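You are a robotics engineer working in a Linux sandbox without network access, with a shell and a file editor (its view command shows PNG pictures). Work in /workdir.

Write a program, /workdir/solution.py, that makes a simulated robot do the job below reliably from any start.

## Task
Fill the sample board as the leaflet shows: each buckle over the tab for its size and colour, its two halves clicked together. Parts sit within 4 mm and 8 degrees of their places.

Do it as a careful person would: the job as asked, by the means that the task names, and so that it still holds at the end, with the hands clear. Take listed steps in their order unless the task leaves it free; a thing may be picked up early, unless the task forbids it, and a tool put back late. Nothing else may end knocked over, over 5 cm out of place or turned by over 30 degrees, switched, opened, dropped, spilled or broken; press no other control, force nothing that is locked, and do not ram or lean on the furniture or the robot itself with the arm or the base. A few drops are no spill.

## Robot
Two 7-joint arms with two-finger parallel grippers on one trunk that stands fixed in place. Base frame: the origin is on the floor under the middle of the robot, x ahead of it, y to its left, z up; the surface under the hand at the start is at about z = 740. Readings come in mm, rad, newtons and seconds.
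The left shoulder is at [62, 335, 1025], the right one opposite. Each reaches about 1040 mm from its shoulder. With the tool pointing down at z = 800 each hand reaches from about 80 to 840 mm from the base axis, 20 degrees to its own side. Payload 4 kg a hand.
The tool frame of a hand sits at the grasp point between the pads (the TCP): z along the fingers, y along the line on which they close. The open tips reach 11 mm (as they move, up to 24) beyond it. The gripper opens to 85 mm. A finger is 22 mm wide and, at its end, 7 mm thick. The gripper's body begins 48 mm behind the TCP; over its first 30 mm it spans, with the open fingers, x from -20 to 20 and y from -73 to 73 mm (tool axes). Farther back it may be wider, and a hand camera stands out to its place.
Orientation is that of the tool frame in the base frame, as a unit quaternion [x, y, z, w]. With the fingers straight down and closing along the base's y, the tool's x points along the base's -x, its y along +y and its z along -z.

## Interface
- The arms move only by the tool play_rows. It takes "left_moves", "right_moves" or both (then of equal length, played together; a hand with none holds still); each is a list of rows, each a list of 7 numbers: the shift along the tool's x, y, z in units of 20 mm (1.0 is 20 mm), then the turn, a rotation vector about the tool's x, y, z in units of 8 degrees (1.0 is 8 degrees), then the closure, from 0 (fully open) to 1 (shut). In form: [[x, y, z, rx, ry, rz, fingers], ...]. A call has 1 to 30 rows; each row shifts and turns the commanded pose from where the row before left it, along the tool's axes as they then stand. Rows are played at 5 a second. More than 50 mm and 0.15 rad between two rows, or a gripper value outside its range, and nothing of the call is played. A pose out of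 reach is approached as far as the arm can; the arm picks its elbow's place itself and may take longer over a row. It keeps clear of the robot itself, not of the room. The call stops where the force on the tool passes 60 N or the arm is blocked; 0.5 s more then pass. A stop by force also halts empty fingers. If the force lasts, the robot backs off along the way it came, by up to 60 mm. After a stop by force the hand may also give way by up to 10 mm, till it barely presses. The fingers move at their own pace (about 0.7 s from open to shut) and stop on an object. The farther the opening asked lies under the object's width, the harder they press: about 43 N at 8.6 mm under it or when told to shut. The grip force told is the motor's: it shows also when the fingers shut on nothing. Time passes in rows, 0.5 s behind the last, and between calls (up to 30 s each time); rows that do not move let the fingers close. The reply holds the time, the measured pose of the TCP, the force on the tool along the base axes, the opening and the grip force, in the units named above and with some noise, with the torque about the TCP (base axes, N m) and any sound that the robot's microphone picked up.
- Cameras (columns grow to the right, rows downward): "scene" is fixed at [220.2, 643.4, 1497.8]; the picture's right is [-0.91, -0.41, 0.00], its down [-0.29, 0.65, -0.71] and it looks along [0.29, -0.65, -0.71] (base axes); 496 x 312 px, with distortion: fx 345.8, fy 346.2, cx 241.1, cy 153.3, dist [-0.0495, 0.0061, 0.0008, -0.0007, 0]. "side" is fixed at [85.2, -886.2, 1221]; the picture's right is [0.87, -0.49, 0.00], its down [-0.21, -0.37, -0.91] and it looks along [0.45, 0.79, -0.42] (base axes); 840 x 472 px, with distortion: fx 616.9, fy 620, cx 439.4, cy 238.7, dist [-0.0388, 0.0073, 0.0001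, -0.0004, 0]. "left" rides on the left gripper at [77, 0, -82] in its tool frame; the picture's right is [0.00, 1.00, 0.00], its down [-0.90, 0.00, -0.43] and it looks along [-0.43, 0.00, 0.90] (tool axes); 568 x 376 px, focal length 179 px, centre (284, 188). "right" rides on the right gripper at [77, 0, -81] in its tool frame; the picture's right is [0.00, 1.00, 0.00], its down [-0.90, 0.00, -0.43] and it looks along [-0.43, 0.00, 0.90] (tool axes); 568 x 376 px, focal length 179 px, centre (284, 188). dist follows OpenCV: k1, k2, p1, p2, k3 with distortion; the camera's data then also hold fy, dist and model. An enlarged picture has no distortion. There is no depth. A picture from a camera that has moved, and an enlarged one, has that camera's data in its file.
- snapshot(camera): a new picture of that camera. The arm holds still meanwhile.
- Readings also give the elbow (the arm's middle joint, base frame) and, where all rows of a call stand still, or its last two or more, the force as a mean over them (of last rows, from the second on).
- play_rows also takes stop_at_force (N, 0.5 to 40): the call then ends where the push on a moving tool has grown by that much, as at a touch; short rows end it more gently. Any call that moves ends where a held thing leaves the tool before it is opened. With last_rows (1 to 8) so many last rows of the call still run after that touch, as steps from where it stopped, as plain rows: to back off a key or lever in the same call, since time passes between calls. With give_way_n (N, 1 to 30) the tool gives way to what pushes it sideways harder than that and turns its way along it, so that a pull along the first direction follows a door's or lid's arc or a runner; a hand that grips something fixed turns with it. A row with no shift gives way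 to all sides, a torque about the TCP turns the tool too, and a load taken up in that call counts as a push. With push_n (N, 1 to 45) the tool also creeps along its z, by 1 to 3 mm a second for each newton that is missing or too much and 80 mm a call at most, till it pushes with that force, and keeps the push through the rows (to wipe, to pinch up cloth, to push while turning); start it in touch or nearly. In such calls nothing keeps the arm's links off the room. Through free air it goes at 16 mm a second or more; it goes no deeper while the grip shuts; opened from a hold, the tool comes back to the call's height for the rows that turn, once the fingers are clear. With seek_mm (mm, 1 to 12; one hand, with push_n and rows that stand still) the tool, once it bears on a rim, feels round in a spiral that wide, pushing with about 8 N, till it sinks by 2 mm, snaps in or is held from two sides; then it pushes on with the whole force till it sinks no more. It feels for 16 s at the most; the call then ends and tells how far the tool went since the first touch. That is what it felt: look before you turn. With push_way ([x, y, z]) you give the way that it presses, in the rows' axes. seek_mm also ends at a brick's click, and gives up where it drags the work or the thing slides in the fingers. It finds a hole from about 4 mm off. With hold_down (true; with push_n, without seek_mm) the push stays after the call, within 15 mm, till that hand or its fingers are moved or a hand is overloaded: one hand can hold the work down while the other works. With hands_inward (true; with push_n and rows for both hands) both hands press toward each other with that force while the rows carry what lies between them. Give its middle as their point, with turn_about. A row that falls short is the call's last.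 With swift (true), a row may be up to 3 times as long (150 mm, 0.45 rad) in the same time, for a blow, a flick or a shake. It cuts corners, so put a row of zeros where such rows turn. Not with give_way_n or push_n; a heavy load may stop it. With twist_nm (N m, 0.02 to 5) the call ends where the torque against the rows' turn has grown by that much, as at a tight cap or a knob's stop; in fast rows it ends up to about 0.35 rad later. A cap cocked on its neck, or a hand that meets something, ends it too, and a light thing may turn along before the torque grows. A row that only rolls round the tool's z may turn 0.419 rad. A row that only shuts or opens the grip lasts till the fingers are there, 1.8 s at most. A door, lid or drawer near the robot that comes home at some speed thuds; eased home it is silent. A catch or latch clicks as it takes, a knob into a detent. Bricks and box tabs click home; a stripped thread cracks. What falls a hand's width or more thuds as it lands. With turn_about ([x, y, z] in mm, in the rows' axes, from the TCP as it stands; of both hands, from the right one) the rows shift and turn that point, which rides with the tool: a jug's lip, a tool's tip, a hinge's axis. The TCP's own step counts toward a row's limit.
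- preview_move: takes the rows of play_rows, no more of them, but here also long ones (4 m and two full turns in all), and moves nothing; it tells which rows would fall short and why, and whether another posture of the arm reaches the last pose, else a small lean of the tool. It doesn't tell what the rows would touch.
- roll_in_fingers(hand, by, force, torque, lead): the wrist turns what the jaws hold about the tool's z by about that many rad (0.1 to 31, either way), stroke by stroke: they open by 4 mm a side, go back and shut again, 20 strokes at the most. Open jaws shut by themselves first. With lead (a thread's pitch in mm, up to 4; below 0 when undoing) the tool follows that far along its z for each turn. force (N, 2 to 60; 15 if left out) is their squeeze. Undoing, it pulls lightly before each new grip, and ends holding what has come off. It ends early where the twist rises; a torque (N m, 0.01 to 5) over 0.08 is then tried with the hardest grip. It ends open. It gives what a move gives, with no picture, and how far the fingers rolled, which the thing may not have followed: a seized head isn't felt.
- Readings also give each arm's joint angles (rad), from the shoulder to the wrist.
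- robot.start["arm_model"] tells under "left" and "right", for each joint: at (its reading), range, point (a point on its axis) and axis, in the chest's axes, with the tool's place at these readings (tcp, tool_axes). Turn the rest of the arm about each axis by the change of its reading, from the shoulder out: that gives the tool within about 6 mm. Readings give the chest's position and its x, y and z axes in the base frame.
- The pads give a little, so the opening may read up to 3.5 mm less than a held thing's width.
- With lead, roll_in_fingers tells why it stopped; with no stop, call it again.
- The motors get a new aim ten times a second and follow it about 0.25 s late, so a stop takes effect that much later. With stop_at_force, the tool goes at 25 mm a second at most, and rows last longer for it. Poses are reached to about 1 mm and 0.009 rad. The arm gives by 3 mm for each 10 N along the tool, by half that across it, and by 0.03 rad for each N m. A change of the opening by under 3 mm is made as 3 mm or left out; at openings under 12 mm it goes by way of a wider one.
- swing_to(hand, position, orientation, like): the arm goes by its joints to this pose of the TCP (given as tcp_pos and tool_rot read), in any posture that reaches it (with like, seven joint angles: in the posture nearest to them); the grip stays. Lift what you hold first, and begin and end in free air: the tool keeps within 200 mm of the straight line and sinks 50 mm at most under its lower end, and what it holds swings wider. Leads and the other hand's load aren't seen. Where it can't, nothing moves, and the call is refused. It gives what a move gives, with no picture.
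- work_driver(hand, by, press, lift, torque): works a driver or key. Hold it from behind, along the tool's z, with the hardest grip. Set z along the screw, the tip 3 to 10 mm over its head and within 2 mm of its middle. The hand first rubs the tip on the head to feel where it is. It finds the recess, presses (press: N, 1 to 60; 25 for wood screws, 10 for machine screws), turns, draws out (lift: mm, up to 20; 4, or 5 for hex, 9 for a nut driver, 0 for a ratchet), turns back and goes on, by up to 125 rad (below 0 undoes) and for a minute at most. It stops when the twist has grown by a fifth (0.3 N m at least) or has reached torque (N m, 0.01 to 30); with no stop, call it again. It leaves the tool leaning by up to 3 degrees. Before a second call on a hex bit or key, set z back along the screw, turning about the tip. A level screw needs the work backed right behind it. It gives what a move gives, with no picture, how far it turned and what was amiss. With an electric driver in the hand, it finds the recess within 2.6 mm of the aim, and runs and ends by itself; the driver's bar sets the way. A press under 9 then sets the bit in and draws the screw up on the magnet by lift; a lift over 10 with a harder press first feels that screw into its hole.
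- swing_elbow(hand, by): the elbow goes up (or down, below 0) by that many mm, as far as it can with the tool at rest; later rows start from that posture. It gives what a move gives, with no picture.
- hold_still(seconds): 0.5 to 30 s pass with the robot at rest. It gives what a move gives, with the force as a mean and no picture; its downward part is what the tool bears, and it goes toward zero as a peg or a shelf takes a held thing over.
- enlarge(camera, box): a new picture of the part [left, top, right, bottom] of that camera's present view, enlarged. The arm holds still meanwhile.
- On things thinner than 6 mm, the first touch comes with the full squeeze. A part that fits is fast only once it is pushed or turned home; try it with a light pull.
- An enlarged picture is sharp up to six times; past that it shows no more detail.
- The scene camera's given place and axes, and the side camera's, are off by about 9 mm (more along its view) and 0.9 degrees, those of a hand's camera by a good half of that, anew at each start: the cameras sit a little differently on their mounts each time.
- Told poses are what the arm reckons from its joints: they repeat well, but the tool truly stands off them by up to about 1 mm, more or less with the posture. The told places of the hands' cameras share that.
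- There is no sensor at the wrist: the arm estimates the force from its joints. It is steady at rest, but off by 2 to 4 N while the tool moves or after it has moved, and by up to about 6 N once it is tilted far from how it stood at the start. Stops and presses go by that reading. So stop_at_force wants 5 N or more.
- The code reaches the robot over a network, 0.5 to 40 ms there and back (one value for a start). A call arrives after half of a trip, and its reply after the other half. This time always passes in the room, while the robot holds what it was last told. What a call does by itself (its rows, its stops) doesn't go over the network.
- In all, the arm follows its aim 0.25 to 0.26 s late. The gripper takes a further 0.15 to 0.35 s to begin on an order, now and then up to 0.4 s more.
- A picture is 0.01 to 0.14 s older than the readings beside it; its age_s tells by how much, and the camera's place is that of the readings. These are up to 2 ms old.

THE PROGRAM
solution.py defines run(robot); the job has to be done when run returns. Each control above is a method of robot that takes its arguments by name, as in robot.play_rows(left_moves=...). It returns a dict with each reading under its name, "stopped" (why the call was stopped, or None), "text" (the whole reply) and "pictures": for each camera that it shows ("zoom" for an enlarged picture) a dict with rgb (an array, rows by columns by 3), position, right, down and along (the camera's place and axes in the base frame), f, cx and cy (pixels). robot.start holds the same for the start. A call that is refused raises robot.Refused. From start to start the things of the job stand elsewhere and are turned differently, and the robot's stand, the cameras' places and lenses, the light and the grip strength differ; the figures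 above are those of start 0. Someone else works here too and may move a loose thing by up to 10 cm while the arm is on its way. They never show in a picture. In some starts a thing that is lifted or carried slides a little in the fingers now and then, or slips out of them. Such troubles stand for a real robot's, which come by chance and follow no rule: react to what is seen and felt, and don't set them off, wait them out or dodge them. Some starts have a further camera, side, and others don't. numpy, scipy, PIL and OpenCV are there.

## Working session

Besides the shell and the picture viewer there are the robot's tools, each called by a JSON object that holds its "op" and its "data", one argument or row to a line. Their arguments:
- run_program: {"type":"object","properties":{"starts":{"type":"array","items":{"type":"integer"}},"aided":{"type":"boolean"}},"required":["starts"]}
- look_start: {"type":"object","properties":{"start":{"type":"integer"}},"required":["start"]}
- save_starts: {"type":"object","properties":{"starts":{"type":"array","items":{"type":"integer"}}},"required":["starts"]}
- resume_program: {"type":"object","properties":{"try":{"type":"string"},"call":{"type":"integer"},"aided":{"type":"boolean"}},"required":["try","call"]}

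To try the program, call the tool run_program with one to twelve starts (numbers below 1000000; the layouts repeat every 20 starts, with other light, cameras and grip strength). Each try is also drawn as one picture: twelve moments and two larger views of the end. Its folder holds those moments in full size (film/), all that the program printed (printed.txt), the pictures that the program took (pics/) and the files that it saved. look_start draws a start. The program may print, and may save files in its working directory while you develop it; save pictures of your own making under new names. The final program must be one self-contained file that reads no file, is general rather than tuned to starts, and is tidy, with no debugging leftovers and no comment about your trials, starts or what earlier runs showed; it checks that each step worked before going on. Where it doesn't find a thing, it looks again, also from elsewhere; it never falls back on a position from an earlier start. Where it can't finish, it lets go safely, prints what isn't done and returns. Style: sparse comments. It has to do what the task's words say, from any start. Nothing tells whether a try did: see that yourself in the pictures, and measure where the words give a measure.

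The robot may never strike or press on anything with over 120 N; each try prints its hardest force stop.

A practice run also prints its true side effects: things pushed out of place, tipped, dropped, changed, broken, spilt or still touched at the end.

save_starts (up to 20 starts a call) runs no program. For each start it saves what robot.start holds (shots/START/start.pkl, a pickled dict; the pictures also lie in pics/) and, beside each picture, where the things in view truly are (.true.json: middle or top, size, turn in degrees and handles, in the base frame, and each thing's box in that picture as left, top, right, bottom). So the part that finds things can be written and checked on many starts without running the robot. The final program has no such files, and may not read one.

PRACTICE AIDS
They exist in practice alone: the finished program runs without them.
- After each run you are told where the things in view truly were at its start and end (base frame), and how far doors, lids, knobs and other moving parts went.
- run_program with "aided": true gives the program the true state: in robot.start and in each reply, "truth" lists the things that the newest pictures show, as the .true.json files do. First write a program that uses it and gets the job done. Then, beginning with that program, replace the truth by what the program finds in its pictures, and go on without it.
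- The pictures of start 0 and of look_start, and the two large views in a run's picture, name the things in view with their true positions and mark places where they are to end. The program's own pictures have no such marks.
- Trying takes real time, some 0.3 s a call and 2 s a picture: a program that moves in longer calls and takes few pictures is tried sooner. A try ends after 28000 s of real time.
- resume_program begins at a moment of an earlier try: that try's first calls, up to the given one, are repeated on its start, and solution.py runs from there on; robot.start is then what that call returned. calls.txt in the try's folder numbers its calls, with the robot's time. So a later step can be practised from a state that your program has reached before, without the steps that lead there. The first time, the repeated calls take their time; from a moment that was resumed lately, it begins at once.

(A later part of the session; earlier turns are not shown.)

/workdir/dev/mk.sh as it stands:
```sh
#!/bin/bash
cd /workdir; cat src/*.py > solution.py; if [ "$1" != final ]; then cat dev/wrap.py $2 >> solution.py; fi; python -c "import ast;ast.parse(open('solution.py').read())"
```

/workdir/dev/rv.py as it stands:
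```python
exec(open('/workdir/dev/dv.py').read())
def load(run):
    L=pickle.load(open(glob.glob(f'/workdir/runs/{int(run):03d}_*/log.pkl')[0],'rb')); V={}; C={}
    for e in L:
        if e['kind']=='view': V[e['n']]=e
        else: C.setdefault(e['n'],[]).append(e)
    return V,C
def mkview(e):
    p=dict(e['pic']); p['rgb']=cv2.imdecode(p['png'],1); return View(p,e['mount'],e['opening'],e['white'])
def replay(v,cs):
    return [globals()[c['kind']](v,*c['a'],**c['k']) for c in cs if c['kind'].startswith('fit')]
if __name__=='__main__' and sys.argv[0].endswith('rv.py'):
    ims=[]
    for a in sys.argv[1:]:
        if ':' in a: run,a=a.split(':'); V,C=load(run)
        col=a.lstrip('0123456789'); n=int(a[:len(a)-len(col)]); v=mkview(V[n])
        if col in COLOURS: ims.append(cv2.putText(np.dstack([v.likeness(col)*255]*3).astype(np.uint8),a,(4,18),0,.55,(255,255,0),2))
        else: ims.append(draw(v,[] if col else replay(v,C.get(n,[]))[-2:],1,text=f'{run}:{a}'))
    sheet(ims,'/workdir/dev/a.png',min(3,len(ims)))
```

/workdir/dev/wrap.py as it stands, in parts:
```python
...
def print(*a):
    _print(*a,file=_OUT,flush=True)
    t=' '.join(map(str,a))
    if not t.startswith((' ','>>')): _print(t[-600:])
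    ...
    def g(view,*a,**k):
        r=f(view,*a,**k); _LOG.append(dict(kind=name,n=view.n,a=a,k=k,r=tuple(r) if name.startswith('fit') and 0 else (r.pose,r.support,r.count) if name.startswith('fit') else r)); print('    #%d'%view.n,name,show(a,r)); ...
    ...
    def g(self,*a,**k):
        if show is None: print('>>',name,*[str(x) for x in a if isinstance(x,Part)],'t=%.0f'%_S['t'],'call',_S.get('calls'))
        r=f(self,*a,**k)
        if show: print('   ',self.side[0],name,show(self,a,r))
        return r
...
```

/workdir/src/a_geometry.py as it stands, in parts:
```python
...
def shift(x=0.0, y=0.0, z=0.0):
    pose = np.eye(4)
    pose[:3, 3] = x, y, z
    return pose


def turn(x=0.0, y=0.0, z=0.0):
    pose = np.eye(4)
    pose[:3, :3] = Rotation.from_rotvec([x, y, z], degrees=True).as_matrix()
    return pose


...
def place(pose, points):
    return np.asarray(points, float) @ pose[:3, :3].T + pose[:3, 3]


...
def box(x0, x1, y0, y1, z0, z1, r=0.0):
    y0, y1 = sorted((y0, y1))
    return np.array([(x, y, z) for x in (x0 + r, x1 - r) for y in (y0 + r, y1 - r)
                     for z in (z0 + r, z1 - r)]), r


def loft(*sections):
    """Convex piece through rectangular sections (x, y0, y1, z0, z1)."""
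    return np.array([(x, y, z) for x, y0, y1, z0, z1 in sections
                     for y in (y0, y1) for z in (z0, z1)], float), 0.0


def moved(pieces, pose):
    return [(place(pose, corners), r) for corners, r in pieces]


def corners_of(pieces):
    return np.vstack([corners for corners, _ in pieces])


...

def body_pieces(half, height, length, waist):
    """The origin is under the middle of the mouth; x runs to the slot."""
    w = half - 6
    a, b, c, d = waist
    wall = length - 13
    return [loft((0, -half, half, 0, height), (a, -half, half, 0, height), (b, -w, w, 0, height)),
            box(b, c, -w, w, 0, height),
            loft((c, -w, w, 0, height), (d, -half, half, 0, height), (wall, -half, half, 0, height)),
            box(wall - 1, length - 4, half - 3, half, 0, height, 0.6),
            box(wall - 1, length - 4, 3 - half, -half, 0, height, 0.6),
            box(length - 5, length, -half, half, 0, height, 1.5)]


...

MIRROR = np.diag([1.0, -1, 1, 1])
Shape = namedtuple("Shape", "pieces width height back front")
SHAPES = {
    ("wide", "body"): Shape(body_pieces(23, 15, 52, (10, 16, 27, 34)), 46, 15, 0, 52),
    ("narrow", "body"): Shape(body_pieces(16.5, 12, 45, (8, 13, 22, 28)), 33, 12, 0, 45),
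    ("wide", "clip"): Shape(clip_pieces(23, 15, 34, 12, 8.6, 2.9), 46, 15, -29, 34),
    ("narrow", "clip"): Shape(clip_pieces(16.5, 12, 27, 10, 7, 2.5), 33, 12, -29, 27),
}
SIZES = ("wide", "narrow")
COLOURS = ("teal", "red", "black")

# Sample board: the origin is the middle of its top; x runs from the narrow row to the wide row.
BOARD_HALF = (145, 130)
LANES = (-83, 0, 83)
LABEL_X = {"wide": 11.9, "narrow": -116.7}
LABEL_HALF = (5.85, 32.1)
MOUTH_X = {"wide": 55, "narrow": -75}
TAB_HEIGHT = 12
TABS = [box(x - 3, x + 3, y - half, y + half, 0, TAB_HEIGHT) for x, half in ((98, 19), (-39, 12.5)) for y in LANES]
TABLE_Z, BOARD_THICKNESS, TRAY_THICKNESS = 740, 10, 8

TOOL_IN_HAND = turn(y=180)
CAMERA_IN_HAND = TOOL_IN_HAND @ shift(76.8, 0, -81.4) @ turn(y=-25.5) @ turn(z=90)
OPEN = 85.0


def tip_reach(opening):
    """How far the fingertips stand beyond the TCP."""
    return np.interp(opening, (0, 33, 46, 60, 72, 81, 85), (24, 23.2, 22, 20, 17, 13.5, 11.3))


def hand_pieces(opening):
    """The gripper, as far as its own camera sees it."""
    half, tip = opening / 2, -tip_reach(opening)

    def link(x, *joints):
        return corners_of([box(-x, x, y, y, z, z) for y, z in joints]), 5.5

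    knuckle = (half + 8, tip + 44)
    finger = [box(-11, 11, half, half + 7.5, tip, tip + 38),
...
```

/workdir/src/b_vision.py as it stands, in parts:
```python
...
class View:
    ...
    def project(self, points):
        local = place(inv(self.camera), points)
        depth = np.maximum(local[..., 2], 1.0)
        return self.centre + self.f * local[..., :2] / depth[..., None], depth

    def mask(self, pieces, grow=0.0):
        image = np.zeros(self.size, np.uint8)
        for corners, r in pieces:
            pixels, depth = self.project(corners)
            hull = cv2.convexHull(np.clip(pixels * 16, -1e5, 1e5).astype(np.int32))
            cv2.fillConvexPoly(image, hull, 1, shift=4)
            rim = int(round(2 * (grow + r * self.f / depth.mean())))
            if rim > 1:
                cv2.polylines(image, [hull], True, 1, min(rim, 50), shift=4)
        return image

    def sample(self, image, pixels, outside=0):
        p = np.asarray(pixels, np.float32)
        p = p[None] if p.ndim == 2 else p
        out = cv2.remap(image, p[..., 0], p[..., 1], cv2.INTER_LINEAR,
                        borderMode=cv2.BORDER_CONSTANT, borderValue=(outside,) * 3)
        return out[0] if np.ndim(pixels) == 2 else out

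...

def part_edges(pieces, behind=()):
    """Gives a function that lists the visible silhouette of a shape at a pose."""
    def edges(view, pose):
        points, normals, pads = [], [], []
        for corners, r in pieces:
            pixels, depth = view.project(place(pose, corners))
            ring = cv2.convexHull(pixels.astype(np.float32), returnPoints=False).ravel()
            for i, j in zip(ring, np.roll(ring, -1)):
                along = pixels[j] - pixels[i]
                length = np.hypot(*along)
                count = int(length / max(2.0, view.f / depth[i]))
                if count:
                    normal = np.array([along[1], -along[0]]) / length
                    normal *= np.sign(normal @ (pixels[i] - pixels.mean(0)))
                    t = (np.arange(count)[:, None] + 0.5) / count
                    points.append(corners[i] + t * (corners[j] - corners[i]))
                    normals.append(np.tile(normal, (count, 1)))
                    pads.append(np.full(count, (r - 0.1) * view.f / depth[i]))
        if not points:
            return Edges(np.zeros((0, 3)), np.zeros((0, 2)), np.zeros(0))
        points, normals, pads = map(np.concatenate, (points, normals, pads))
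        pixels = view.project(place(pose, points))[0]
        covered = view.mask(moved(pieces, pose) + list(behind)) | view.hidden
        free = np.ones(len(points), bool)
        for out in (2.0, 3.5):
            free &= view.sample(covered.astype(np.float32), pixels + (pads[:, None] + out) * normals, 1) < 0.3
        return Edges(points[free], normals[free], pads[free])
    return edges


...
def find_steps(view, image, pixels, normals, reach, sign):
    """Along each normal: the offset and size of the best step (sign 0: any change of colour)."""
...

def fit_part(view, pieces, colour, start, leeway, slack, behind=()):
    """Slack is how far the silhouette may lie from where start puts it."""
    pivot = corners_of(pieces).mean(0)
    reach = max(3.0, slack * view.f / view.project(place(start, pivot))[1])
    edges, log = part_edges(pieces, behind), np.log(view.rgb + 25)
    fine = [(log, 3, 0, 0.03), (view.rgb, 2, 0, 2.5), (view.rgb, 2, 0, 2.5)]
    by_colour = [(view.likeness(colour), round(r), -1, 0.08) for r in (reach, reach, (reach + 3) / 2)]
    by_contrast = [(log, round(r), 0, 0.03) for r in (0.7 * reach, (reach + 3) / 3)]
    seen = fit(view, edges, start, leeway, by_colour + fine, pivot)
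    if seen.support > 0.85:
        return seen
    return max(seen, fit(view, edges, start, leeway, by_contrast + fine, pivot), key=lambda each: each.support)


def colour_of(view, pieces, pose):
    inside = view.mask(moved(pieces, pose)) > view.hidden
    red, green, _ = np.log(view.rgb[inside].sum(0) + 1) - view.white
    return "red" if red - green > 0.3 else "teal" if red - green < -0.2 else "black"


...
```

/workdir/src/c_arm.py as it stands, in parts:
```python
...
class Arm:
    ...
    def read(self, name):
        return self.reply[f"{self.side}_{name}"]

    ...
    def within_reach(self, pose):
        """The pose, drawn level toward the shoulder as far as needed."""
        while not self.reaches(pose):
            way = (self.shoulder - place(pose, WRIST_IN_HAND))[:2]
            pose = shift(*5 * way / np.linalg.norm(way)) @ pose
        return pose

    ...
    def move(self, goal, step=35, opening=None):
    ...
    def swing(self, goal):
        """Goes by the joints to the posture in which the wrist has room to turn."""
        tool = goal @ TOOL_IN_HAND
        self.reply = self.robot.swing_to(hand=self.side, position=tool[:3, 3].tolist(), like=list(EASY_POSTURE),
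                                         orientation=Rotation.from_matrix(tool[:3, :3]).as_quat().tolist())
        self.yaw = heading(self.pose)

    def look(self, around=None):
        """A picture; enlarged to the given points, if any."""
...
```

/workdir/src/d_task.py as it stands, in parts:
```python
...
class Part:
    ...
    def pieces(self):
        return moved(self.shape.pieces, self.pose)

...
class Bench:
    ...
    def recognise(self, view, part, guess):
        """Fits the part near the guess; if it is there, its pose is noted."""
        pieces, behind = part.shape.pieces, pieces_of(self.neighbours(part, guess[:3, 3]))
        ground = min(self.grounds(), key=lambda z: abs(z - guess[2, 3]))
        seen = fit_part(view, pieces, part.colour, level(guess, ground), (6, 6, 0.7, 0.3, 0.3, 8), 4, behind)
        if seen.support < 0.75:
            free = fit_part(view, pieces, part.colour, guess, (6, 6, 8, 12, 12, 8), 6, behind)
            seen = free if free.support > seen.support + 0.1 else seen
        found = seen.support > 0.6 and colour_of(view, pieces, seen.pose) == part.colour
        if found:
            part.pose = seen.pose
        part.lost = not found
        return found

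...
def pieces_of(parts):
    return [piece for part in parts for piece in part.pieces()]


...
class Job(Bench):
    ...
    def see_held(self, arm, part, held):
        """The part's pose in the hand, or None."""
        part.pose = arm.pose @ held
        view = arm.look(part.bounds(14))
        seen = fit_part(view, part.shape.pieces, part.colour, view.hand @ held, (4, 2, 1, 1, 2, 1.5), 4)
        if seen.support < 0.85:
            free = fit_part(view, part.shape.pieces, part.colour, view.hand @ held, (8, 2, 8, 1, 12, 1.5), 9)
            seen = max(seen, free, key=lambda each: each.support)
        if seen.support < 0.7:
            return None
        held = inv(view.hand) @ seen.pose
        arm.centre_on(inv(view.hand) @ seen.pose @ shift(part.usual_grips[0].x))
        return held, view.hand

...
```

```bash
cd /workdir; sed -i "s#glob.glob(f'/workdir/runs/{int(run):03d}_\*/log.pkl')\[0\]#glob.glob('/workdir/runs/%03d_start%s/log.pkl'%(int(str(run).split('.')[0]),(str(run)+'.*').split('.')[1]))[0]#" dev/rv.py; head -12 runs/010_start1/trace.txt | cut -c1-150; echo; grep -n "inspect" -A16 runs/010_start2/trace.txt | cut -c1-130 | head -60; python dev/rv.py 10.1:1 2 3 4 10.2:100 101
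```

```text
    l swing 380.0 449.8 1029.6 0.0 -0.0 0.1 [-1.353, 0.745, -1.778, 1.773, 0.724, 1.56, 2.632]
>> calibrate t=16 call 1
>> find_board t=16 call 1
    #1 fit_board 572.1 -157.1 744.0 -0.2 0.3 1.8 | d -0.2 7.6 -6.0 -0.2 0.3 -1.2 | s 0.39 n 167
    #2 fit_board 599.2 -317.2 750.2 -0.0 -0.6 8.0 | d 0.2 -1.8 0.2 -0.0 -0.6 -1.0 | s 0.09 n 37
    #3 fit_board 834.9 -531.4 748.6 0.2 0.3 21.6 | d 3.9 0.8 -1.4 0.2 0.3 0.6 | s 0.16 n 49
    #4 fit_board 508.7 -550.9 750.0 0.0 0.0 -0.2 | d 0.7 -0.0 0.0 0.0 0.0 -0.2 | s 0.07 n 32
Traceback (most recent call last):
  File "solution.py", line 1161, in run
    try: _run(_R(robot))
         ~~~~^^^^^^^^^^^
  File "solution.py", line 1093, in run

385:>> inspect t=734 call 452
386-    #91 fit_board 616.0 19.9 749.2 0.1 -0.2 0.1 | d -0.1 0.5 0.0 0.1 -0.2 -0.0 | s 0.95 n 378
387-    #92 fit_part teal 672.5 -62.9 749.0 0.0 -0.0 -0.2 | d 0.3 0.5 -0.2 0.0 -0.0 -0.0 | s 0.92 n 94
388-    #92 fit_part red 672.2 19.5 749.3 0.0 -0.0 0.6 | d -0.1 -0.3 0.1 0.0 -0.0 -0.0 | s 0.92 n 106
389-    #92 fit_part black 672.1 103.4 748.9 -0.0 -0.0 -0.1 | d 0.2 -0.1 -0.3 -0.0 -0.0 0.1 | s 0.96 n 99
390-    #92 fit_part teal 672.2 -62.8 749.4 0.0 -0.0 -0.1 | d 0.2 0.2 0.3 0.0 -0.0 -0.1 | s 0.84 n 208
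391-    #92 fit_part red 672.0 19.5 749.5 0.0 -0.1 0.6 | d -0.1 -0.3 0.3 0.0 -0.1 0.1 | s 0.94 n 247
392-    #92 fit_part black 671.7 103.3 749.5 0.0 -0.0 -0.2 | d -0.0 -0.1 0.3 0.0 -0.0 0.1 | s 0.97 n 238
393-    #93 fit_part teal 542.1 -62.7 749.3 -0.0 -0.0 -0.5 | d 0.4 0.6 0.2 -0.0 -0.0 0.2 | s 0.76 n 126
394-    #93 fit_part red 542.0 20.5 749.3 0.0 -0.1 -0.3 | d -0.0 0.4 0.2 0.0 -0.1 0.2 | s 0.60 n 97
395-    #93 fit_part red 542.2 20.3 751.4 -1.7 -0.1 -0.5 | d 0.1 0.1 1.3 -1.8 -0.1 0.0 | s 0.73 n 119
396-    #93 fit_part black 541.7 103.3 749.4 0.0 -0.0 0.2 | d 0.1 -0.2 0.2 0.0 -0.0 -0.2 | s 0.73 n 117
397-    #93 fit_part black 541.6 103.1 749.9 0.4 0.5 0.4 | d 0.0 -0.4 0.5 0.4 0.4 -0.0 | s 0.73 n 118
398-    #93 fit_part teal 541.8 -62.5 749.8 0.0 0.1 -0.5 | d 0.4 0.9 0.6 0.0 0.1 -0.4 | s 0.72 n 165
399-    #93 fit_part teal 541.9 -62.0 750.8 1.4 1.1 -0.8 | d 0.5 1.4 0.8 1.3 1.1 -0.7 | s 0.75 n 174
400-    #93 fit_part red 541.6 20.4 749.7 -0.0 0.1 -0.6 | d -0.1 0.4 0.6 -0.0 0.1 -0.5 | s 0.62 n 146
401-    #93 fit_part red 542.9 20.1 753.1 -2.4 -2.6 -0.1 | d 1.1 0.1 3.1 -2.4 -2.5 -0.1 | s 0.83 n 199
--
414:>> inspect t=766 call 468
415-    #96 fit_board 616.0 20.1 749.0 -0.0 -0.2 0.1 | d 0.0 0.2 -0.2 -0.0 -0.2 -0.0 | s 0.99 n 392
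416-    #97 fit_part teal 672.4 -62.8 748.9 0.0 -0.0 -0.1 | d -0.1 -0.1 -0.2 0.0 -0.0 0.0 | s 0.94 n 98
417-    #97 fit_part red 672.1 19.6 749.2 0.0 -0.0 0.5 | d -0.1 -0.1 0.0 0.0 -0.0 -0.1 | s 0.94 n 110
418-    #97 fit_part black 672.1 103.4 748.8 -0.0 -0.0 -0.1 | d -0.1 -0.2 -0.3 -0.0 -0.0 0.0 | s 0.96 n 96
419-    #97 fit_part teal 672.1 -62.7 749.4 0.1 0.1 -0.1 | d -0.1 -0.0 0.3 0.1 0.1 -0.0 | s 0.93 n 239
420-    #97 fit_part red 672.0 19.5 749.4 0.0 -0.1 0.5 | d -0.0 -0.1 0.2 0.0 -0.1 -0.1 | s 0.93 n 240
421-    #97 fit_part black 671.8 103.2 749.3 -0.0 -0.1 -0.3 | d 0.0 -0.2 0.1 -0.0 -0.1 -0.0 | s 0.99 n 243
422-    #98 fit_part teal 542.3 -62.6 749.3 -0.0 -0.0 -0.5 | d 0.2 -0.1 0.1 -0.0 -0.0 -0.1 | s 0.77 n 123
423-    #98 fit_part red 542.3 20.4 749.4 0.0 -0.0 -0.1 | d 0.3 -0.2 0.2 0.0 -0.0 -0.1 | s 0.51 n 85
424-    #98 fit_part red 543.0 20.8 746.4 3.2 -6.5 0.4 | d 1.1 0.2 -3.0 3.1 -6.5 0.3 | s 0.80 n 131
425-    #98 fit_part black 541.8 103.3 749.2 -0.0 -0.0 0.2 | d 0.1 -0.1 0.0 -0.0 -0.0 0.0 | s 0.71 n 115
426-    #98 fit_part black 542.0 103.1 749.5 -0.5 -1.6 -0.3 | d 0.3 -0.3 0.1 -0.5 -1.6 -0.5 | s 0.70 n 110
427-    #98 fit_part teal 541.9 -62.5 749.8 0.0 0.1 -0.4 | d 0.1 -0.1 0.6 0.0 0.1 0.1 | s 0.72 n 165
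428-    #98 fit_part teal 542.7 -61.8 751.4 1.0 -2.0 0.4 | d 0.9 0.6 1.7 1.0 -2.1 0.8 | s 0.80 n 178
429-    #98 fit_part red 541.9 20.4 749.9 0.0 0.0 0.0 | d 0.0 -0.2 0.7 0.0 0.0 0.3 | s 0.64 n 154
430-    #98 fit_part red 542.9 20.0 752.5 -2.4 -2.8 0.1 | d 1.1 -0.6 3.2 -2.3 -2.7 0.4 | s 0.84 n 199
--
438:>> inspect t=775 call 476
439-    #101 fit_board 616.1 19.9 749.1 0.0 -0.2 0.0 | d 0.1 -0.2 -0.1 0.0 -0.2 -0.0 | s 0.98 n 389
440-    #102 fit_part teal 672.6 -63.0 748.9 -0.0 -0.0 -0.1 | d 0.2 0.0 -0.2 -0.0 -0.0 0.0 | s 0.96 n 99
441-    #102 fit_part red 672.1 19.4 749.3 0.0 0.0 0.6 | d -0.0 0.1 0.1 0.0 0.0 0.1 | s 0.93 n 110
442-    #102 fit_part black 672.2 103.2 748.8 -0.0 -0.0 -0.1 | d -0.0 0.1 -0.3 -0.0 -0.0 0.1 | s 0.97 n 99
443-    #102 fit_part teal 672.2 -62.9 749.4 0.0 -0.1 0.0 | d 0.1 0.0 0.2 0.0 -0.1 0.1 | s 0.93 n 222
444-    #102 fit_part red 672.1 19.4 749.5 0.0 -0.1 0.6 | d -0.0 0.1 0.3 0.0 -0.1 0.1 | s 0.95 n 246
445-    #102 fit_part black 671.8 103.1 749.4 -0.0 -0.0 -0.2 | d -0.1 0.1 0.2 -0.0 -0.0 0.1 | s 0.96 n 243
446-    #103 fit_part teal 542.3 -62.7 749.3 0.0 0.0 -0.4 | d -0.0 0.0 0.1 0.0 0.0 0.2 | s 0.69 n 114
447-    #103 fit_part teal 542.6 -62.7 749.4 -0.3 -0.4 -0.4 | d 0.3 0.1 0.1 -0.3 -0.3 0.1 | s 0.77 n 115
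448-    #103 fit_part red 542.3 20.3 749.2 0.0 -0.1 -0.1 | d 0.3 -0.1 0.1 0.0 -0.1 0.0 | s 0.67 n 108
449-    #103 fit_part red 542.8 21.0 748.0 4.4 -5.1 0.3 | d 0.9 0.5 -1.5 4.4 -5.0 0.5 | s 0.85 n 123
450-    #103 fit_part black 541.9 103.2 749.2 0.0 -0.0 0.3 | d -0.1 0.1 0.1 0.0 -0.0 0.1 | s 0.66 n 105
451-    #103 fit_part black 541.8 103.0 749.8 0.2 -0.0 0.3 | d -0.1 -0.1 0.6 0.2 0.0 0.1 | s 0.67 n 110
452-    #103 fit_part teal 541.8 -62.5 749.8 -0.0 0.1 -0.4 | d -0.1 0.0 0.6 -0.0 0.1 0.0 | s 0.71 n 162
453-    #103 fit_part teal 542.1 -62.1 750.9 0.5 0.5 -0.5 | d 0.2 0.5 1.1 0.5 0.5 -0.1 | s 0.75 n 173
454-    #103 fit_part red 541.9 20.2 749.7 -0.0 0.0 -0.4 | d -1.1 0.3 0.6 -0.0 0.0 -0.5 | s 0.61 n 146
```

View /workdir/dev/a.png

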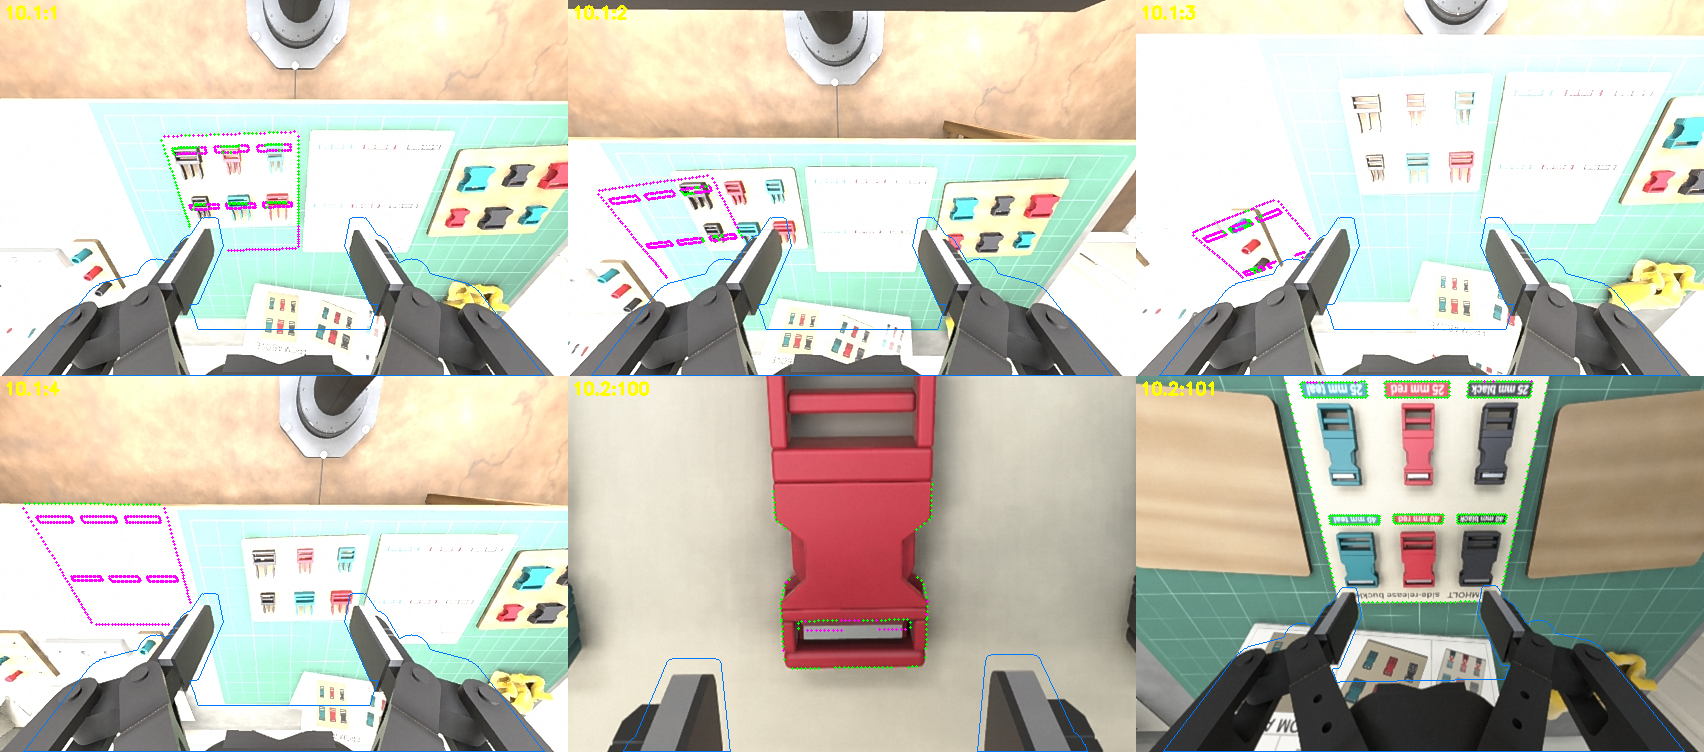

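```bash
cd /workdir; grep -n -m3 -B14 "Trying" runs/010_start3/trace.txt | cut -c1-130; grep -n -B22 -A12 "left the tool" runs/010_start3/trace.txt | cut -c1-130 | head -60
```

```text
530-    #121 fit_part red 349.5 72.9 749.6 0.0 -0.0 1.1 | d 0.0 0.0 0.0 -0.0 -0.0 0.0 | s 0.00 n 0
531->> survey t=856 call 520
532-    #122 search_parts red ('narrow', 'body') 0.71 (347 71)
533-    #122 fit_part red 349.5 72.0 749.9 -0.0 -0.0 0.5 | d -0.0 -0.9 0.2 -0.0 -0.0 -0.6 | s 0.39 n 124
534-    #122 fit_part red 350.3 72.0 753.1 -0.7 -3.1 0.6 | d 0.7 -0.9 3.5 -0.8 -3.1 -0.4 | s 0.50 n 158
535-    #122 fit_part red 348.4 72.1 748.1 0.0 0.0 0.5 | d 0.3 0.2 0.3 0.0 0.0 0.5 | s 0.36 n 113
536-    #122 fit_part red 350.2 71.9 752.9 -1.7 -3.1 0.8 | d 2.1 -0.1 5.2 -1.7 -3.1 0.8 | s 0.49 n 154
537->> survey t=859 call 522
538-    #123 search_parts red 
539-    #123 fit_part red 349.6 72.4 749.6 0.0 -0.0 0.9 | d 0.1 -0.5 -0.1 0.0 -0.0 -0.2 | s 0.63 n 101
540-    #123 fit_part red 349.7 71.9 748.8 1.4 -0.1 0.9 | d 0.2 -1.0 -0.8 1.4 -0.1 -0.1 | s 0.66 n 105
541-    plan left (-14, 0, True, 33, 8) tilt 0 seat
542-    #124 fit_part red 349.7 72.1 750.2 0.0 0.1 0.6 | d 0.1 -0.3 0.4 0.0 0.1 -0.3 | s 0.53 n 169
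543-    #124 fit_part red 349.4 72.1 750.6 0.2 0.4 0.6 | d -0.2 -0.3 1.0 0.2 0.4 -0.3 | s 0.51 n 151
544:Trying again: the narrow red clip could not be made out
--
702-    #160 fit_part red 349.5 72.4 749.7 0.0 0.0 0.5 | d 0.0 0.0 0.0 0.0 -0.0 0.0 | s 0.00 n 0
703->> survey t=1009 call 614
704-    #161 search_parts red ('narrow', 'body') 0.71 (347 71)
705-    #161 fit_part red 349.2 71.5 749.9 0.0 -0.1 0.1 | d -0.4 -0.8 0.2 0.0 -0.1 -0.4 | s 0.47 n 135
706-    #161 fit_part red 350.3 71.9 753.3 1.8 -2.9 0.3 | d 0.7 -0.4 3.7 1.8 -3.0 -0.3 | s 0.49 n 146
707-    #161 fit_part red 348.5 71.5 747.9 -0.0 -0.1 0.0 | d 0.4 -0.5 0.2 -0.0 -0.1 0.0 | s 0.40 n 117
708-    #161 fit_part red 350.2 71.9 753.1 1.4 -2.8 0.4 | d 2.1 -0.1 5.4 1.4 -2.8 0.4 | s 0.50 n 149
709->> survey t=1012 call 616
710-    #162 search_parts red ('narrow', 'clip') 0.70 (360 70)
711-    #162 fit_part red 349.5 72.2 749.6 0.0 -0.0 0.4 | d -0.0 -0.2 -0.1 0.0 -0.0 -0.1 | s 0.57 n 94
712-    #162 fit_part red 349.6 71.9 748.8 1.5 0.2 0.7 | d 0.0 -0.5 -0.9 1.5 0.2 0.2 | s 0.70 n 105
713-    plan left (-14, 0, True, 33, 8) tilt 0 seat
714-    #163 fit_part red 349.6 72.1 750.1 -0.0 0.0 0.6 | d 0.1 0.3 0.3 -0.0 0.0 -0.1 | s 0.54 n 162
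715-    #163 fit_part red 349.4 72.1 750.5 -0.2 0.3 0.6 | d -0.2 0.3 1.7 -1.7 0.2 -0.1 | s 0.55 n 160
716:Trying again: the narrow red clip could not be made out
--
878-    #199 fit_part red 348.8 74.5 747.9 0.0 -0.0 0.6 | d 0.0 -0.0 -0.0 -0.0 -0.0 0.0 | s 0.00 n 0
879->> survey t=1164 call 708
880-    #200 search_parts red ('narrow', 'body') 0.70 (345 71)
881-    #200 fit_part red 348.2 71.8 748.0 -0.0 0.0 0.3 | d -0.7 -2.7 0.3 -0.0 0.0 -0.3 | s 0.34 n 98
882-    #200 fit_part red 350.1 71.9 752.9 0.3 -3.0 0.6 | d 1.2 -2.6 5.0 0.2 -3.0 -0.0 | s 0.51 n 151
883-    #200 fit_part red 348.2 71.7 748.0 -0.0 0.0 0.0 | d 0.0 -0.3 0.3 -0.0 0.0 0.0 | s 0.36 n 105
884-    #200 fit_part red 350.1 71.9 752.8 0.2 -3.0 0.6 | d 2.0 -0.0 5.0 0.2 -3.0 0.6 | s 0.53 n 156
885->> survey t=1166 call 710
886-    #201 search_parts red ('narrow', 'clip') 0.70 (361 70)
887-    #201 fit_part red 349.9 71.4 747.8 0.0 0.0 0.6 | d 1.0 -3.1 0.0 0.0 0.0 0.0 | s 0.64 n 108
888-    #201 fit_part red 349.7 72.4 749.2 1.7 0.2 0.6 | d 0.9 -2.1 1.3 1.7 0.2 0.1 | s 0.71 n 108
889-    plan left (-14, 0, True, 33, 8) tilt 0 seat
890-    #202 fit_part red 350.7 72.1 748.8 0.0 0.0 0.7 | d 0.8 0.7 1.1 0.0 0.0 0.1 | s 0.43 n 131
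891-    #202 fit_part red 349.7 72.0 750.6 -0.0 0.5 0.6 | d -0.2 0.5 2.8 -0.0 0.5 0.0 | s 0.50 n 133
892:Trying again: the narrow red clip could not be made out
2299-    #519 fit_part red 389.8 72.1 749.8 -0.0 -0.0 0.7 | d -1.1 2.5 0.0 -0.0 -0.0 -0.0 | s 0.55 n 71
2300-    #519 fit_part red 391.0 68.2 752.3 1.1 5.3 -0.2 | d -0.0 -1.3 2.3 1.2 5.3 -0.9 | s 0.49 n 59
2301-    #519 fit_part red 349.6 72.1 747.8 -0.0 0.0 0.3 | d -0.1 -0.2 0.0 -0.0 0.0 0.3 | s 0.86 n 118
2302-    #519 fit_part red 348.5 72.0 747.9 -0.0 0.0 0.3 | d -1.4 0.9 0.2 -0.0 0.0 -0.4 | s 0.63 n 103
2303-    #519 fit_part red 348.5 71.8 751.6 -1.5 4.6 0.7 | d -1.5 0.7 3.9 -1.5 4.6 -0.0 | s 0.80 n 132
2304-    plan left (34, 0, True, 33, 8) tilt 0 seat
2305-    #520 fit_part red 350.4 72.2 748.6 -0.0 -0.1 0.4 | d 0.7 0.0 0.9 -0.0 -0.1 0.1 | s 0.83 n 111
2306-    l align off -0.0 -0.2 0.3 0.0 -0.0 -0.1
2307-    l feel False off 0.3 -0.7 -0.4 0.0 -0.0 -0.1 F [0.2, 0.0, 1.5]
2308-    l grip 23 -> 33.2 N 29.4 z 774.0 F [0.1, 0.2, 1.6]
2309-    #521 fit_board 465.2 71.8 749.5 0.2 0.1 0.2 | d 0.3 -0.1 -0.2 0.2 0.1 0.0 | s 0.98 n 287
2310-    #522 fit_part red 388.9 71.3 780.1 0.3 -0.2 0.5 | d -0.1 -0.9 1.4 0.2 -0.1 0.1 | s 0.53 n 59
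2311-    #522 fit_part red 386.0 71.4 783.5 0.2 0.8 0.2 | d -2.9 -0.7 4.8 0.1 0.8 -0.2 | s 0.39 n 42
2312-    #523 fit_board 465.1 71.8 749.3 0.1 0.1 0.2 | d -0.1 -0.0 -0.4 0.1 0.1 0.0 | s 0.89 n 197
2313-    l feel False off 0.6 0.3 0.4 -0.2 -0.0 -0.3 F [-2.1, 1.7, 3.6]
2314-    l grip 49 -> 49.6 N 0.1 z 773.4 F [-1.2, -0.1, 1.0]
2315->> bring narrow red body t=2437 call 1491
2316-    plan left (34, 0, True, 33, 8) tilt 0 seat
2317-    #524 fit_part red 339.7 71.0 749.8 0.0 -0.0 0.7 | d -0.4 -0.3 0.1 0.0 -0.0 0.5 | s 0.85 n 92
2318-    l align off -0.1 -0.1 0.1 -0.0 0.0 0.1
2319-    l feel False off -0.5 0.4 -0.0 -0.0 0.0 0.1 F [-1.5, 0.6, 1.6]
2320-    l grip 23 -> 33.2 N 27.5 z 775.5 F [-1.6, 0.4, 2.6]
2321:    STOPPED stopped in row 6 (left hand): the held thing left the tool; the commanded pose is now the measured one
2322:Trying again: stopped in row 6 (left hand): the held thing left the tool; the commanded pose is now the measured one
2323->> recover t=2446 call 1498
2324-    l grip 32 -> 31.6 N 0.1 z 805.2 F [-0.1, 0.9, -0.7]
2325->> bring narrow red body t=2450 call 1500
2326->> search narrow red body t=2450 call 1500
2327->> find_board t=2450 call 1500
2328-    #525 fit_board 464.6 72.3 750.1 0.3 -0.0 0.2 | d 0.1 -1.1 0.1 0.3 -0.0 0.2 | s 0.91 n 396
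2329->> survey t=2452 call 1502
2330-    #526 search_parts red ('narrow', 'body') 0.72 (341 73)
2331-    #526 fit_part red 341.6 72.5 749.6 0.0 -0.0 2.5 | d 2.3 0.7 -0.1 0.0 -0.0 1.8 | s 0.88 n 90
2332-    plan left (34, 0, True, 33, 8) tilt 0 seat
2333-    #527 fit_part red 342.1 72.5 749.8 -0.0 -0.0 2.0 | d 0.4 -0.0 0.1 -0.0 -0.0 -0.5 | s 0.75 n 112
2334-    l align off -0.1 0.1 -0.1 0.2 -0.1 0.1
```

```bash
cd /workdir; python - <<'E'
s=open('dev/rv.py').read()
s=s.replace("replay(v,C.get(n,[]))[-2:]","replay(v,[c for c in C.get(n,[]) if c['kind']!='fit_part' or c['a'][3][4]<5])")
open('dev/rv.py','w').write(s)
E
python dev/rv.py 10.3:122 124 124red 522 527 10.2:98
```

```text
(no output)
```

View /workdir/dev/a.png

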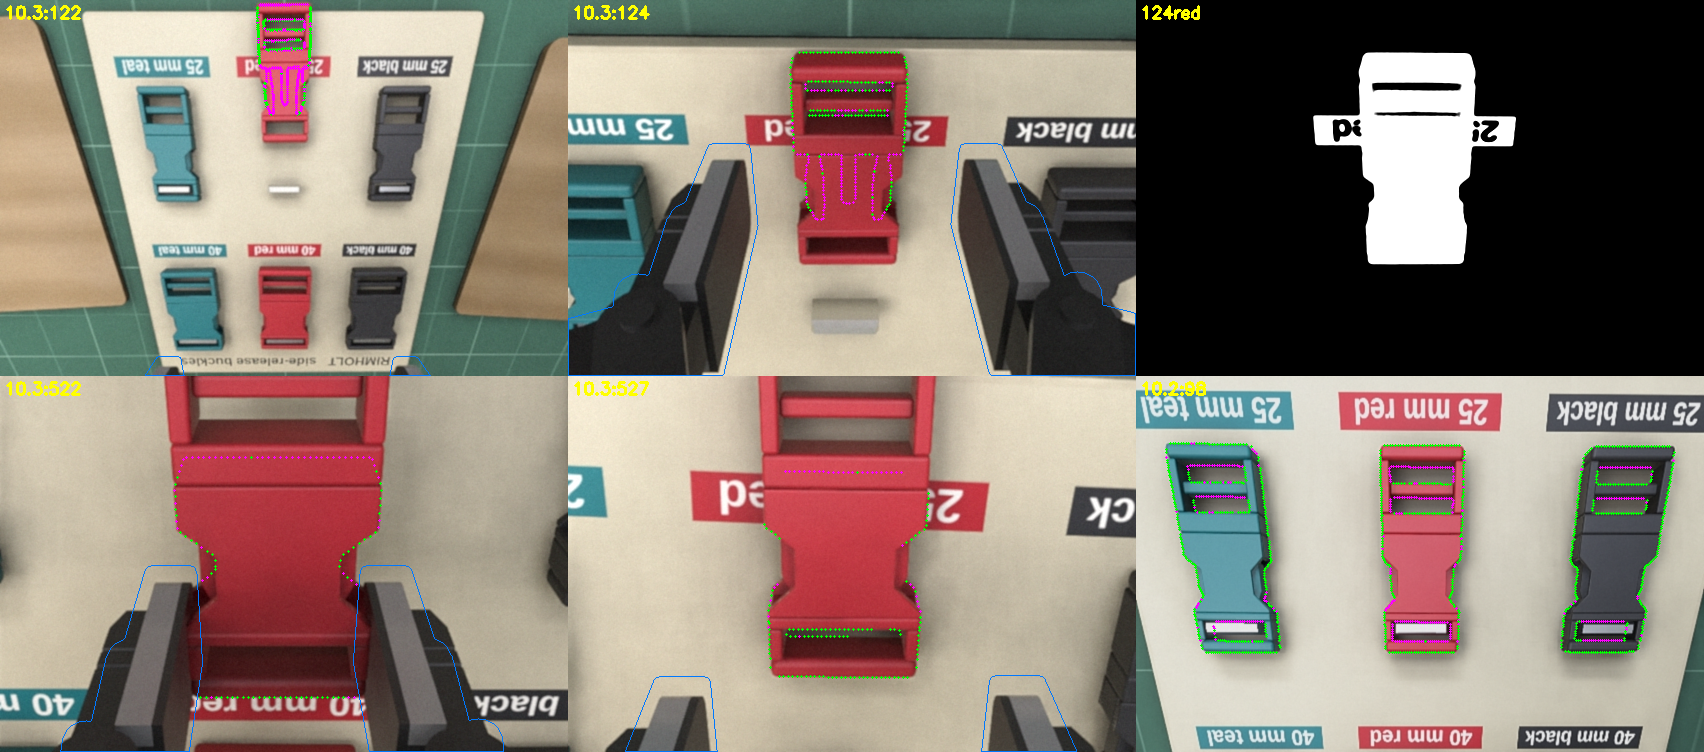

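```bash
cd /workdir; cat > dev/t11.py <<'E'
exec(open('/workdir/dev/rv.py').read())
import collections
F=collections.defaultdict(list)
for run in('9.0','10.2','10.3','10.12'):
    V,C=load(run)
    for n,cs in C.items():
        if n>92: continue
        for c in cs:
            if c['kind']=='fit_part' and c['r'][1]>.62 and c['a'][3][2]<.9 and V[n]['pic']['f']>400:
                name=[k for k,s in SHAPES.items() if len(s.pieces)==len(c['a'][0]) and np.allclose(s.pieces[0][0],c['a'][0][0][0],atol=1)][0]
                beh=list(c['a'][5])
                if c['r'][0][2,3]>748.9 and name[1]=='body': beh+=moved([box(-3,3,-19,19,0,12)],c['r'][0]@shift(SHAPES[name].front-9))
                F[name].append((V[n],c['r'][0],beh))
def samples(view,P,pose,beh):
    out=[]
    cov=(view.mask(moved(P,pose)+beh)|view.hidden).astype(np.float32)
    for pi,(c,r) in enumerate(P):
        px,dep=view.project(place(pose,c)); ring=cv2.convexHull(px.astype(np.float32),returnPoints=False).ravel()
        for i,j in zip(ring,np.roll(ring,-1)):
            al=px[j]-px[i]; L=np.hypot(*al); n=int(L/5)
            if not n: continue
            nn=np.array([al[1],-al[0]])/L; nn*=np.sign(nn@(px[i]-px.mean(0)))
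            for t in (np.arange(n)+.5)/n: out.append((pi,i,j,t,*nn,view.f/dep[i]))
    S=np.array(out); p=pix(view,P,pose,S)
    ok=(view.sample(cov,p+2.5*S[:,4:6],1)<.3)&(view.sample(cov,p+5*S[:,4:6],1)<.3)
    return S[ok]
def pix(view,P,pose,S):
    off=np.cumsum([0]+[len(c) for c,r in P]); V=np.vstack([c for c,r in P]); R=np.array([r for c,r in P]); pi=S[:,0].astype(int)
    a=V[off[pi]+S[:,1].astype(int)]; b=V[off[pi]+S[:,2].astype(int)]
    return view.project(place(pose,a+S[:,3:4]*(b-a)))[0]+(R[pi]*S[:,6])[:,None]*S[:,4:6]
def clip(size,K):
    half,height=(23,15) if size=='wide' else (16.5,12); g=K.get
    lo,hi=g('zlo'),height-g('zlo'); e=g('shrink'); prong=g('prong'); barb=g('barb')
    P=[box(-g('rear')+e,-g('rear_in')-e,-half+e,half-e,e,height-e,g('rbar')),box(-g('sh')+e,-e,-half+e,half-e,e,height-e,g('rs')),
       box(-g('mid0'),-g('mid1'),3-half,half-3,g('mid_lo'),height-g('mid_hi'),g('rm')),
       loft((-1,-g('cw'),g('cw'),g('czlo'),height-g('czlo')),(prong-g('cshort')-g('cch'),-g('cw'),g('cw'),g('czlo'),height-g('czlo')),(prong-g('cshort'),-g('ctw'),g('ctw'),g('cztip'),height-g('cztip')))]
    for s in(-1,1):
        y=lambda n:s*(half-g(n))
        P+=[box(-25,-6,y('side'),s*(half-e),g('side_z'),height-g('side_z'),g('rs')),
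            loft((-1,y('root_out'),y('root_in'),lo,hi),(barb,y('root_out'),y('barb_in'),lo,hi)),
            loft((barb,y('barb_out'),y('barb_in'),lo,hi),(barb+g('knee'),y('barb_out'),y('head_in'),lo,hi),(prong-g('taper'),y('barb_out'),y('head_in'),lo,hi),(prong,y('tip_out'),y('head_in'),lo,hi))]
    return P
def body(size,K):
    half,h,L=(23,15,52) if size=='wide' else (16.5,12,45); g=K.get; e=g('shrink'); w=half-g('waist'); H=half-e
    return [loft((e,-H,H,e,h-e),(g('a'),-H,H,e,h-e),(g('b'),-w,w,e,h-e)),box(g('b')-1,g('c')+1,-w,w,e,h-e),loft((g('c'),-w,w,e,h-e),(g('d'),-H,H,e,h-e),(L-g('wall'),-H,H,e,h-e)),
      box(L-14,L-4,half-g('side'),H,g('side_z'),h-g('side_z'),g('rs')),box(L-14,L-4,g('side')-half,-H,g('side_z'),h-g('side_z'),g('rs')),box(L-g('bar'),L-g('end'),-H,H,e,h-e,g('rbar'))]
for name in SHAPES:
    size,kind=name; W=size=='wide'
    if kind=='clip': K=dict(zlo=2.9 if W else 2.5,shrink=.1,prong=34 if W else 27,barb=12 if W else 10,rear=29,rear_in=24,rbar=1.5,sh=7,rs=.6,mid0=17.3,mid1=13.6,mid_lo=2.7,mid_hi=2.7,rm=.6,cw=2.2,czlo=3,cshort=5,cch=2.5,ctw=1,cztip=4.4,side=3.4,side_z=0.1,root_out=4.2,root_in=6.1,barb_in=7.8,barb_out=3,knee=6,head_in=8.5,taper=8.6 if W else 7,tip_out=6); mk=clip
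    else: K=dict(shrink=.1,waist=6,**dict(zip('abcd',(10,16,27,34) if W else (8,13,22,28))),wall=13,side=3,side_z=.1,rs=.6,bar=5,end=.1,rbar=1.5); mk=body
    names=list(K); k0=np.array(list(K.values()),float); k=k0.copy(); pieces=lambda k:mk(size,dict(zip(names,k)))
    FF=F[name][::max(1,len(F[name])//22)]; views=[mkview(e) for e,_,_ in FF]; poses=[p for _,p,_ in FF]; z0=[p[2,3] for p in poses]
    for reach in(5,4,3,2,2):
        P=pieces(k); O=[]
        for v,pose,(_,_,beh) in zip(views,poses,FF):
            S=samples(v,P,pose,beh); p=pix(v,P,pose,S); off,st=find_steps(v,np.log(v.rgb+25),p,S[:,4:6],reach,0)
            O.append((S,p+off[:,None]*S[:,4:6],st>.02))
        def res(x):
            P=pieces(x[:len(k)]); q=x[len(k):].reshape(-1,4); ps=[p@shift(*d[:3])@turn(z=d[3]) for p,d in zip(poses,q)]
            return np.concatenate([(((pix(v,P,p,S)-e)*S[:,4:6]).sum(1))[ok] for v,p,(S,e,ok) in zip(views,ps,O)]+[(x[:len(k)]-k0)*.7]+[[(p[2,3]-z)*3 for p,z in zip(ps,z0)]])
        r=least_squares(res,np.r_[k,np.zeros(4*len(FF))],loss='soft_l1',f_scale=reach/6,max_nfev=5)
        k=r.x[:len(k)]; poses=[p@shift(*d[:3])@turn(z=d[3]) for p,d in zip(poses,r.x[len(k):].reshape(-1,4))]
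    print(name,len(FF),round(np.median(abs(r.fun)),2),{n:round(float(x),2) for n,x in zip(names,k)},flush=True)
E
time python dev/t11.py
```

```text
('wide', 'body') 23 0.14 {'shrink': 0.11, 'waist': 6.04, 'a': 9.85, 'b': 15.97, 'c': 26.94, 'd': 34.45, 'wall': 13.0, 'side': 3.0, 'side_z': 0.38, 'rs': -0.83, 'bar': 7.01, 'end': 0.27, 'rbar': 1.22}
('narrow', 'body') 24 0.15 {'shrink': 0.11, 'waist': 5.98, 'a': 8.01, 'b': 12.93, 'c': 21.96, 'd': 27.72, 'wall': 12.92, 'side': 2.99, 'side_z': 0.73, 'rs': 0.07, 'bar': 4.78, 'end': 0.08, 'rbar': 1.3}
('wide', 'clip') 23 0.16 {'zlo': 3.07, 'shrink': 0.04, 'prong': 33.94, 'barb': 12.73, 'rear': 28.99, 'rear_in': 24.09, 'rbar': 1.54, 'sh': 7.11, 'rs': 0.86, 'mid0': 17.51, 'mid1': 13.54, 'mid_lo': 2.87, 'mid_hi': 2.49, 'rm': 1.05, 'cw': 2.22, 'czlo': 3.31, 'cshort': 5.19, 'cch': 2.64, 'ctw': 1.26, 'cztip': 4.39, 'side': 3.44, 'side_z': -0.1, 'root_out': 3.99, 'root_in': 6.12, 'barb_in': 7.98, 'barb_out': 3.02, 'knee': 5.81, 'head_in': 8.44, 'taper': 8.81, 'tip_out': 6.05}
('narrow', 'clip') 26 0.17 {'zlo': 2.98, 'shrink': 0.07, 'prong': 27.1, 'barb': 10.57, 'rear': 29.12, 'rear_in': 24.1, 'rbar': 1.32, 'sh': 7.16, 'rs': 0.54, 'mid0': 17.44, 'mid1': 14.41, 'mid_lo': 1.42, 'mid_hi': 0.07, 'rm': 1.74, 'cw': 2.22, 'czlo': 2.82, 'cshort': 4.47, 'cch': 2.06, 'ctw': 2.4, 'cztip': 6.21, 'side': 3.41, 'side_z': -0.12, 'root_out': 3.96, 'root_in': 5.32, 'barb_in': 6.64, 'barb_out': 2.99, 'knee': 9.46, 'head_in': 8.33, 'taper': 6.86, 'tip_out': 6.09}
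real	0m41.613s
user	0m45.498s
sys	0m0.543s
```

```bash
cd /workdir; python - <<'E'
s=open('src/a_geometry.py').read()
a=s.index('def body_pieces'); b=s.index('SIZES =')
s=s[:a]+'''MIRROR = np.diag([1.0, -1, 1, 1])
Shape = namedtuple("Shape", "pieces window width height back front")


def body_shape(width, height, length, waist):
    """The origin is under the middle of the mouth; x runs to the slot."""
    half, wall = width / 2, length - 13
    a, b, c, d = ((x, -y, y, 0, height) for x, y in zip(waist, (half, half - 6, half - 6, half)))
    side = [box(wall - 1, length - 4, half - 3, half, 0, height, 0.6)]
    pieces = [loft((0, -half, half, 0, height), a, b), loft(b, c), loft(c, d, (wall, -half, half, 0, height)),
              box(length - 5, length, -half, half, 0, height, 1.4), *side, *moved(side, MIRROR)]
    return Shape(pieces, box(wall - 2, length - 2, 1 - half, half - 1, 0.5, height - 0.5), width, height, 0, length)


def clip_shape(width, height, prong, root, barb, knee, taper):
    """The origin is under the middle of the shoulder; x runs along the prongs."""
    half, low, high = width / 2, 3, height - 3

    def section(x, inset):
        return x, half - inset, half - np.interp(x, (0, knee), (root, 8.4)), low, high

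    side = [box(-25, -6, half - 3.4, half, 0, height, 0.6),
            loft(section(-1, 4), section(barb, 4)),
            loft(section(barb, 3), section(knee, 3), section(taper, 3), section(prong, 6))]
    pieces = [box(-29, -24, -half, half, 0, height, 1.4),
              box(-17.5, -14, 3 - half, half - 3, 2, height - 2),
              box(-7, 0, -half, half, 0, height, 0.6),
              loft((-1, -2.3, 2.3, low, high), (prong - 7.5, -2.3, 2.3, low, high),
                   (prong - 5, -1.5, 1.5, low + 1.5, high - 1.5)), *side, *moved(side, MIRROR)]
    return Shape(pieces, box(-27, -2, 1 - half, half - 1, 0.5, height - 0.5), width, height, -29, prong)


SHAPES = {
    ("wide", "body"): body_shape(46, 15, 52, (10, 16, 27, 34.4)),
    ("narrow", "body"): body_shape(33, 12, 45, (8, 13, 22, 27.7)),
    ("wide", "clip"): clip_shape(46, 15, 34, 6.1, 12.6, 18.5, 25.2),
    ("narrow", "clip"): clip_shape(33, 12, 27, 5.4, 10.4, 19.5, 20.2),
}
'''+s[b:]
open('src/a_geometry.py','w').write(s)
s=open('src/b_vision.py').read()
s=s.replace("def part_edges(pieces, behind=()):","def part_edges(shape, behind):").replace("        for corners, r in pieces:\n            pixels, depth = view.project(place(pose, corners))","        for corners, r in shape.pieces:\n            pixels, depth = view.project(place(pose, corners))")
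s=s.replace("view.mask(moved(pieces, pose) + list(behind))","view.mask([*moved([*shape.pieces, shape.window], pose), *behind])")
s=s.replace("def fit_part(view, pieces, colour,","def fit_part(view, shape, colour,").replace("pivot = corners_of(pieces).mean(0)","pivot = corners_of(shape.pieces).mean(0)").replace("part_edges(pieces, behind), np","part_edges(shape, behind), np")
open('src/b_vision.py','w').write(s)
s=open('src/d_task.py').read()
s=s.replace("pieces, behind = part.shape.pieces, pieces_of(","behind = pieces_of(").replace("fit_part(view, pieces,","fit_part(view, part.shape,").replace("colour_of(view, pieces,","colour_of(view, part.shape.pieces,").replace("fit_part(view, part.shape.pieces,","fit_part(view, part.shape,")
open('src/d_task.py','w').write(s)
E
cat > dev/exp2.py <<'E'
def _run(robot):
    j=Job(robot); L,R=j.arms; L.swing(L.rest)
    B=shift(565,120,750)
    for p in (B@shift(0,-20,170), B@shift(0,-20,150)@turn(z=-90), B@shift(0,-83,55), shift(560,-155,915), shift(560,-153,815), shift(466,-239,815)):
        R.move(R.within_reach(p)); R.look(); R.look(place(R.pose,box(-40,60,-40,40,-66,-60)[0]))
    R.robot.hold_still(seconds=5); R.look()
    R.move(R.rest); L.move(L.within_reach(B@shift(0,0,170))); L.look(); L.look()
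E
dev/mk.sh x dev/exp2.py
```

```text
(no output)
```

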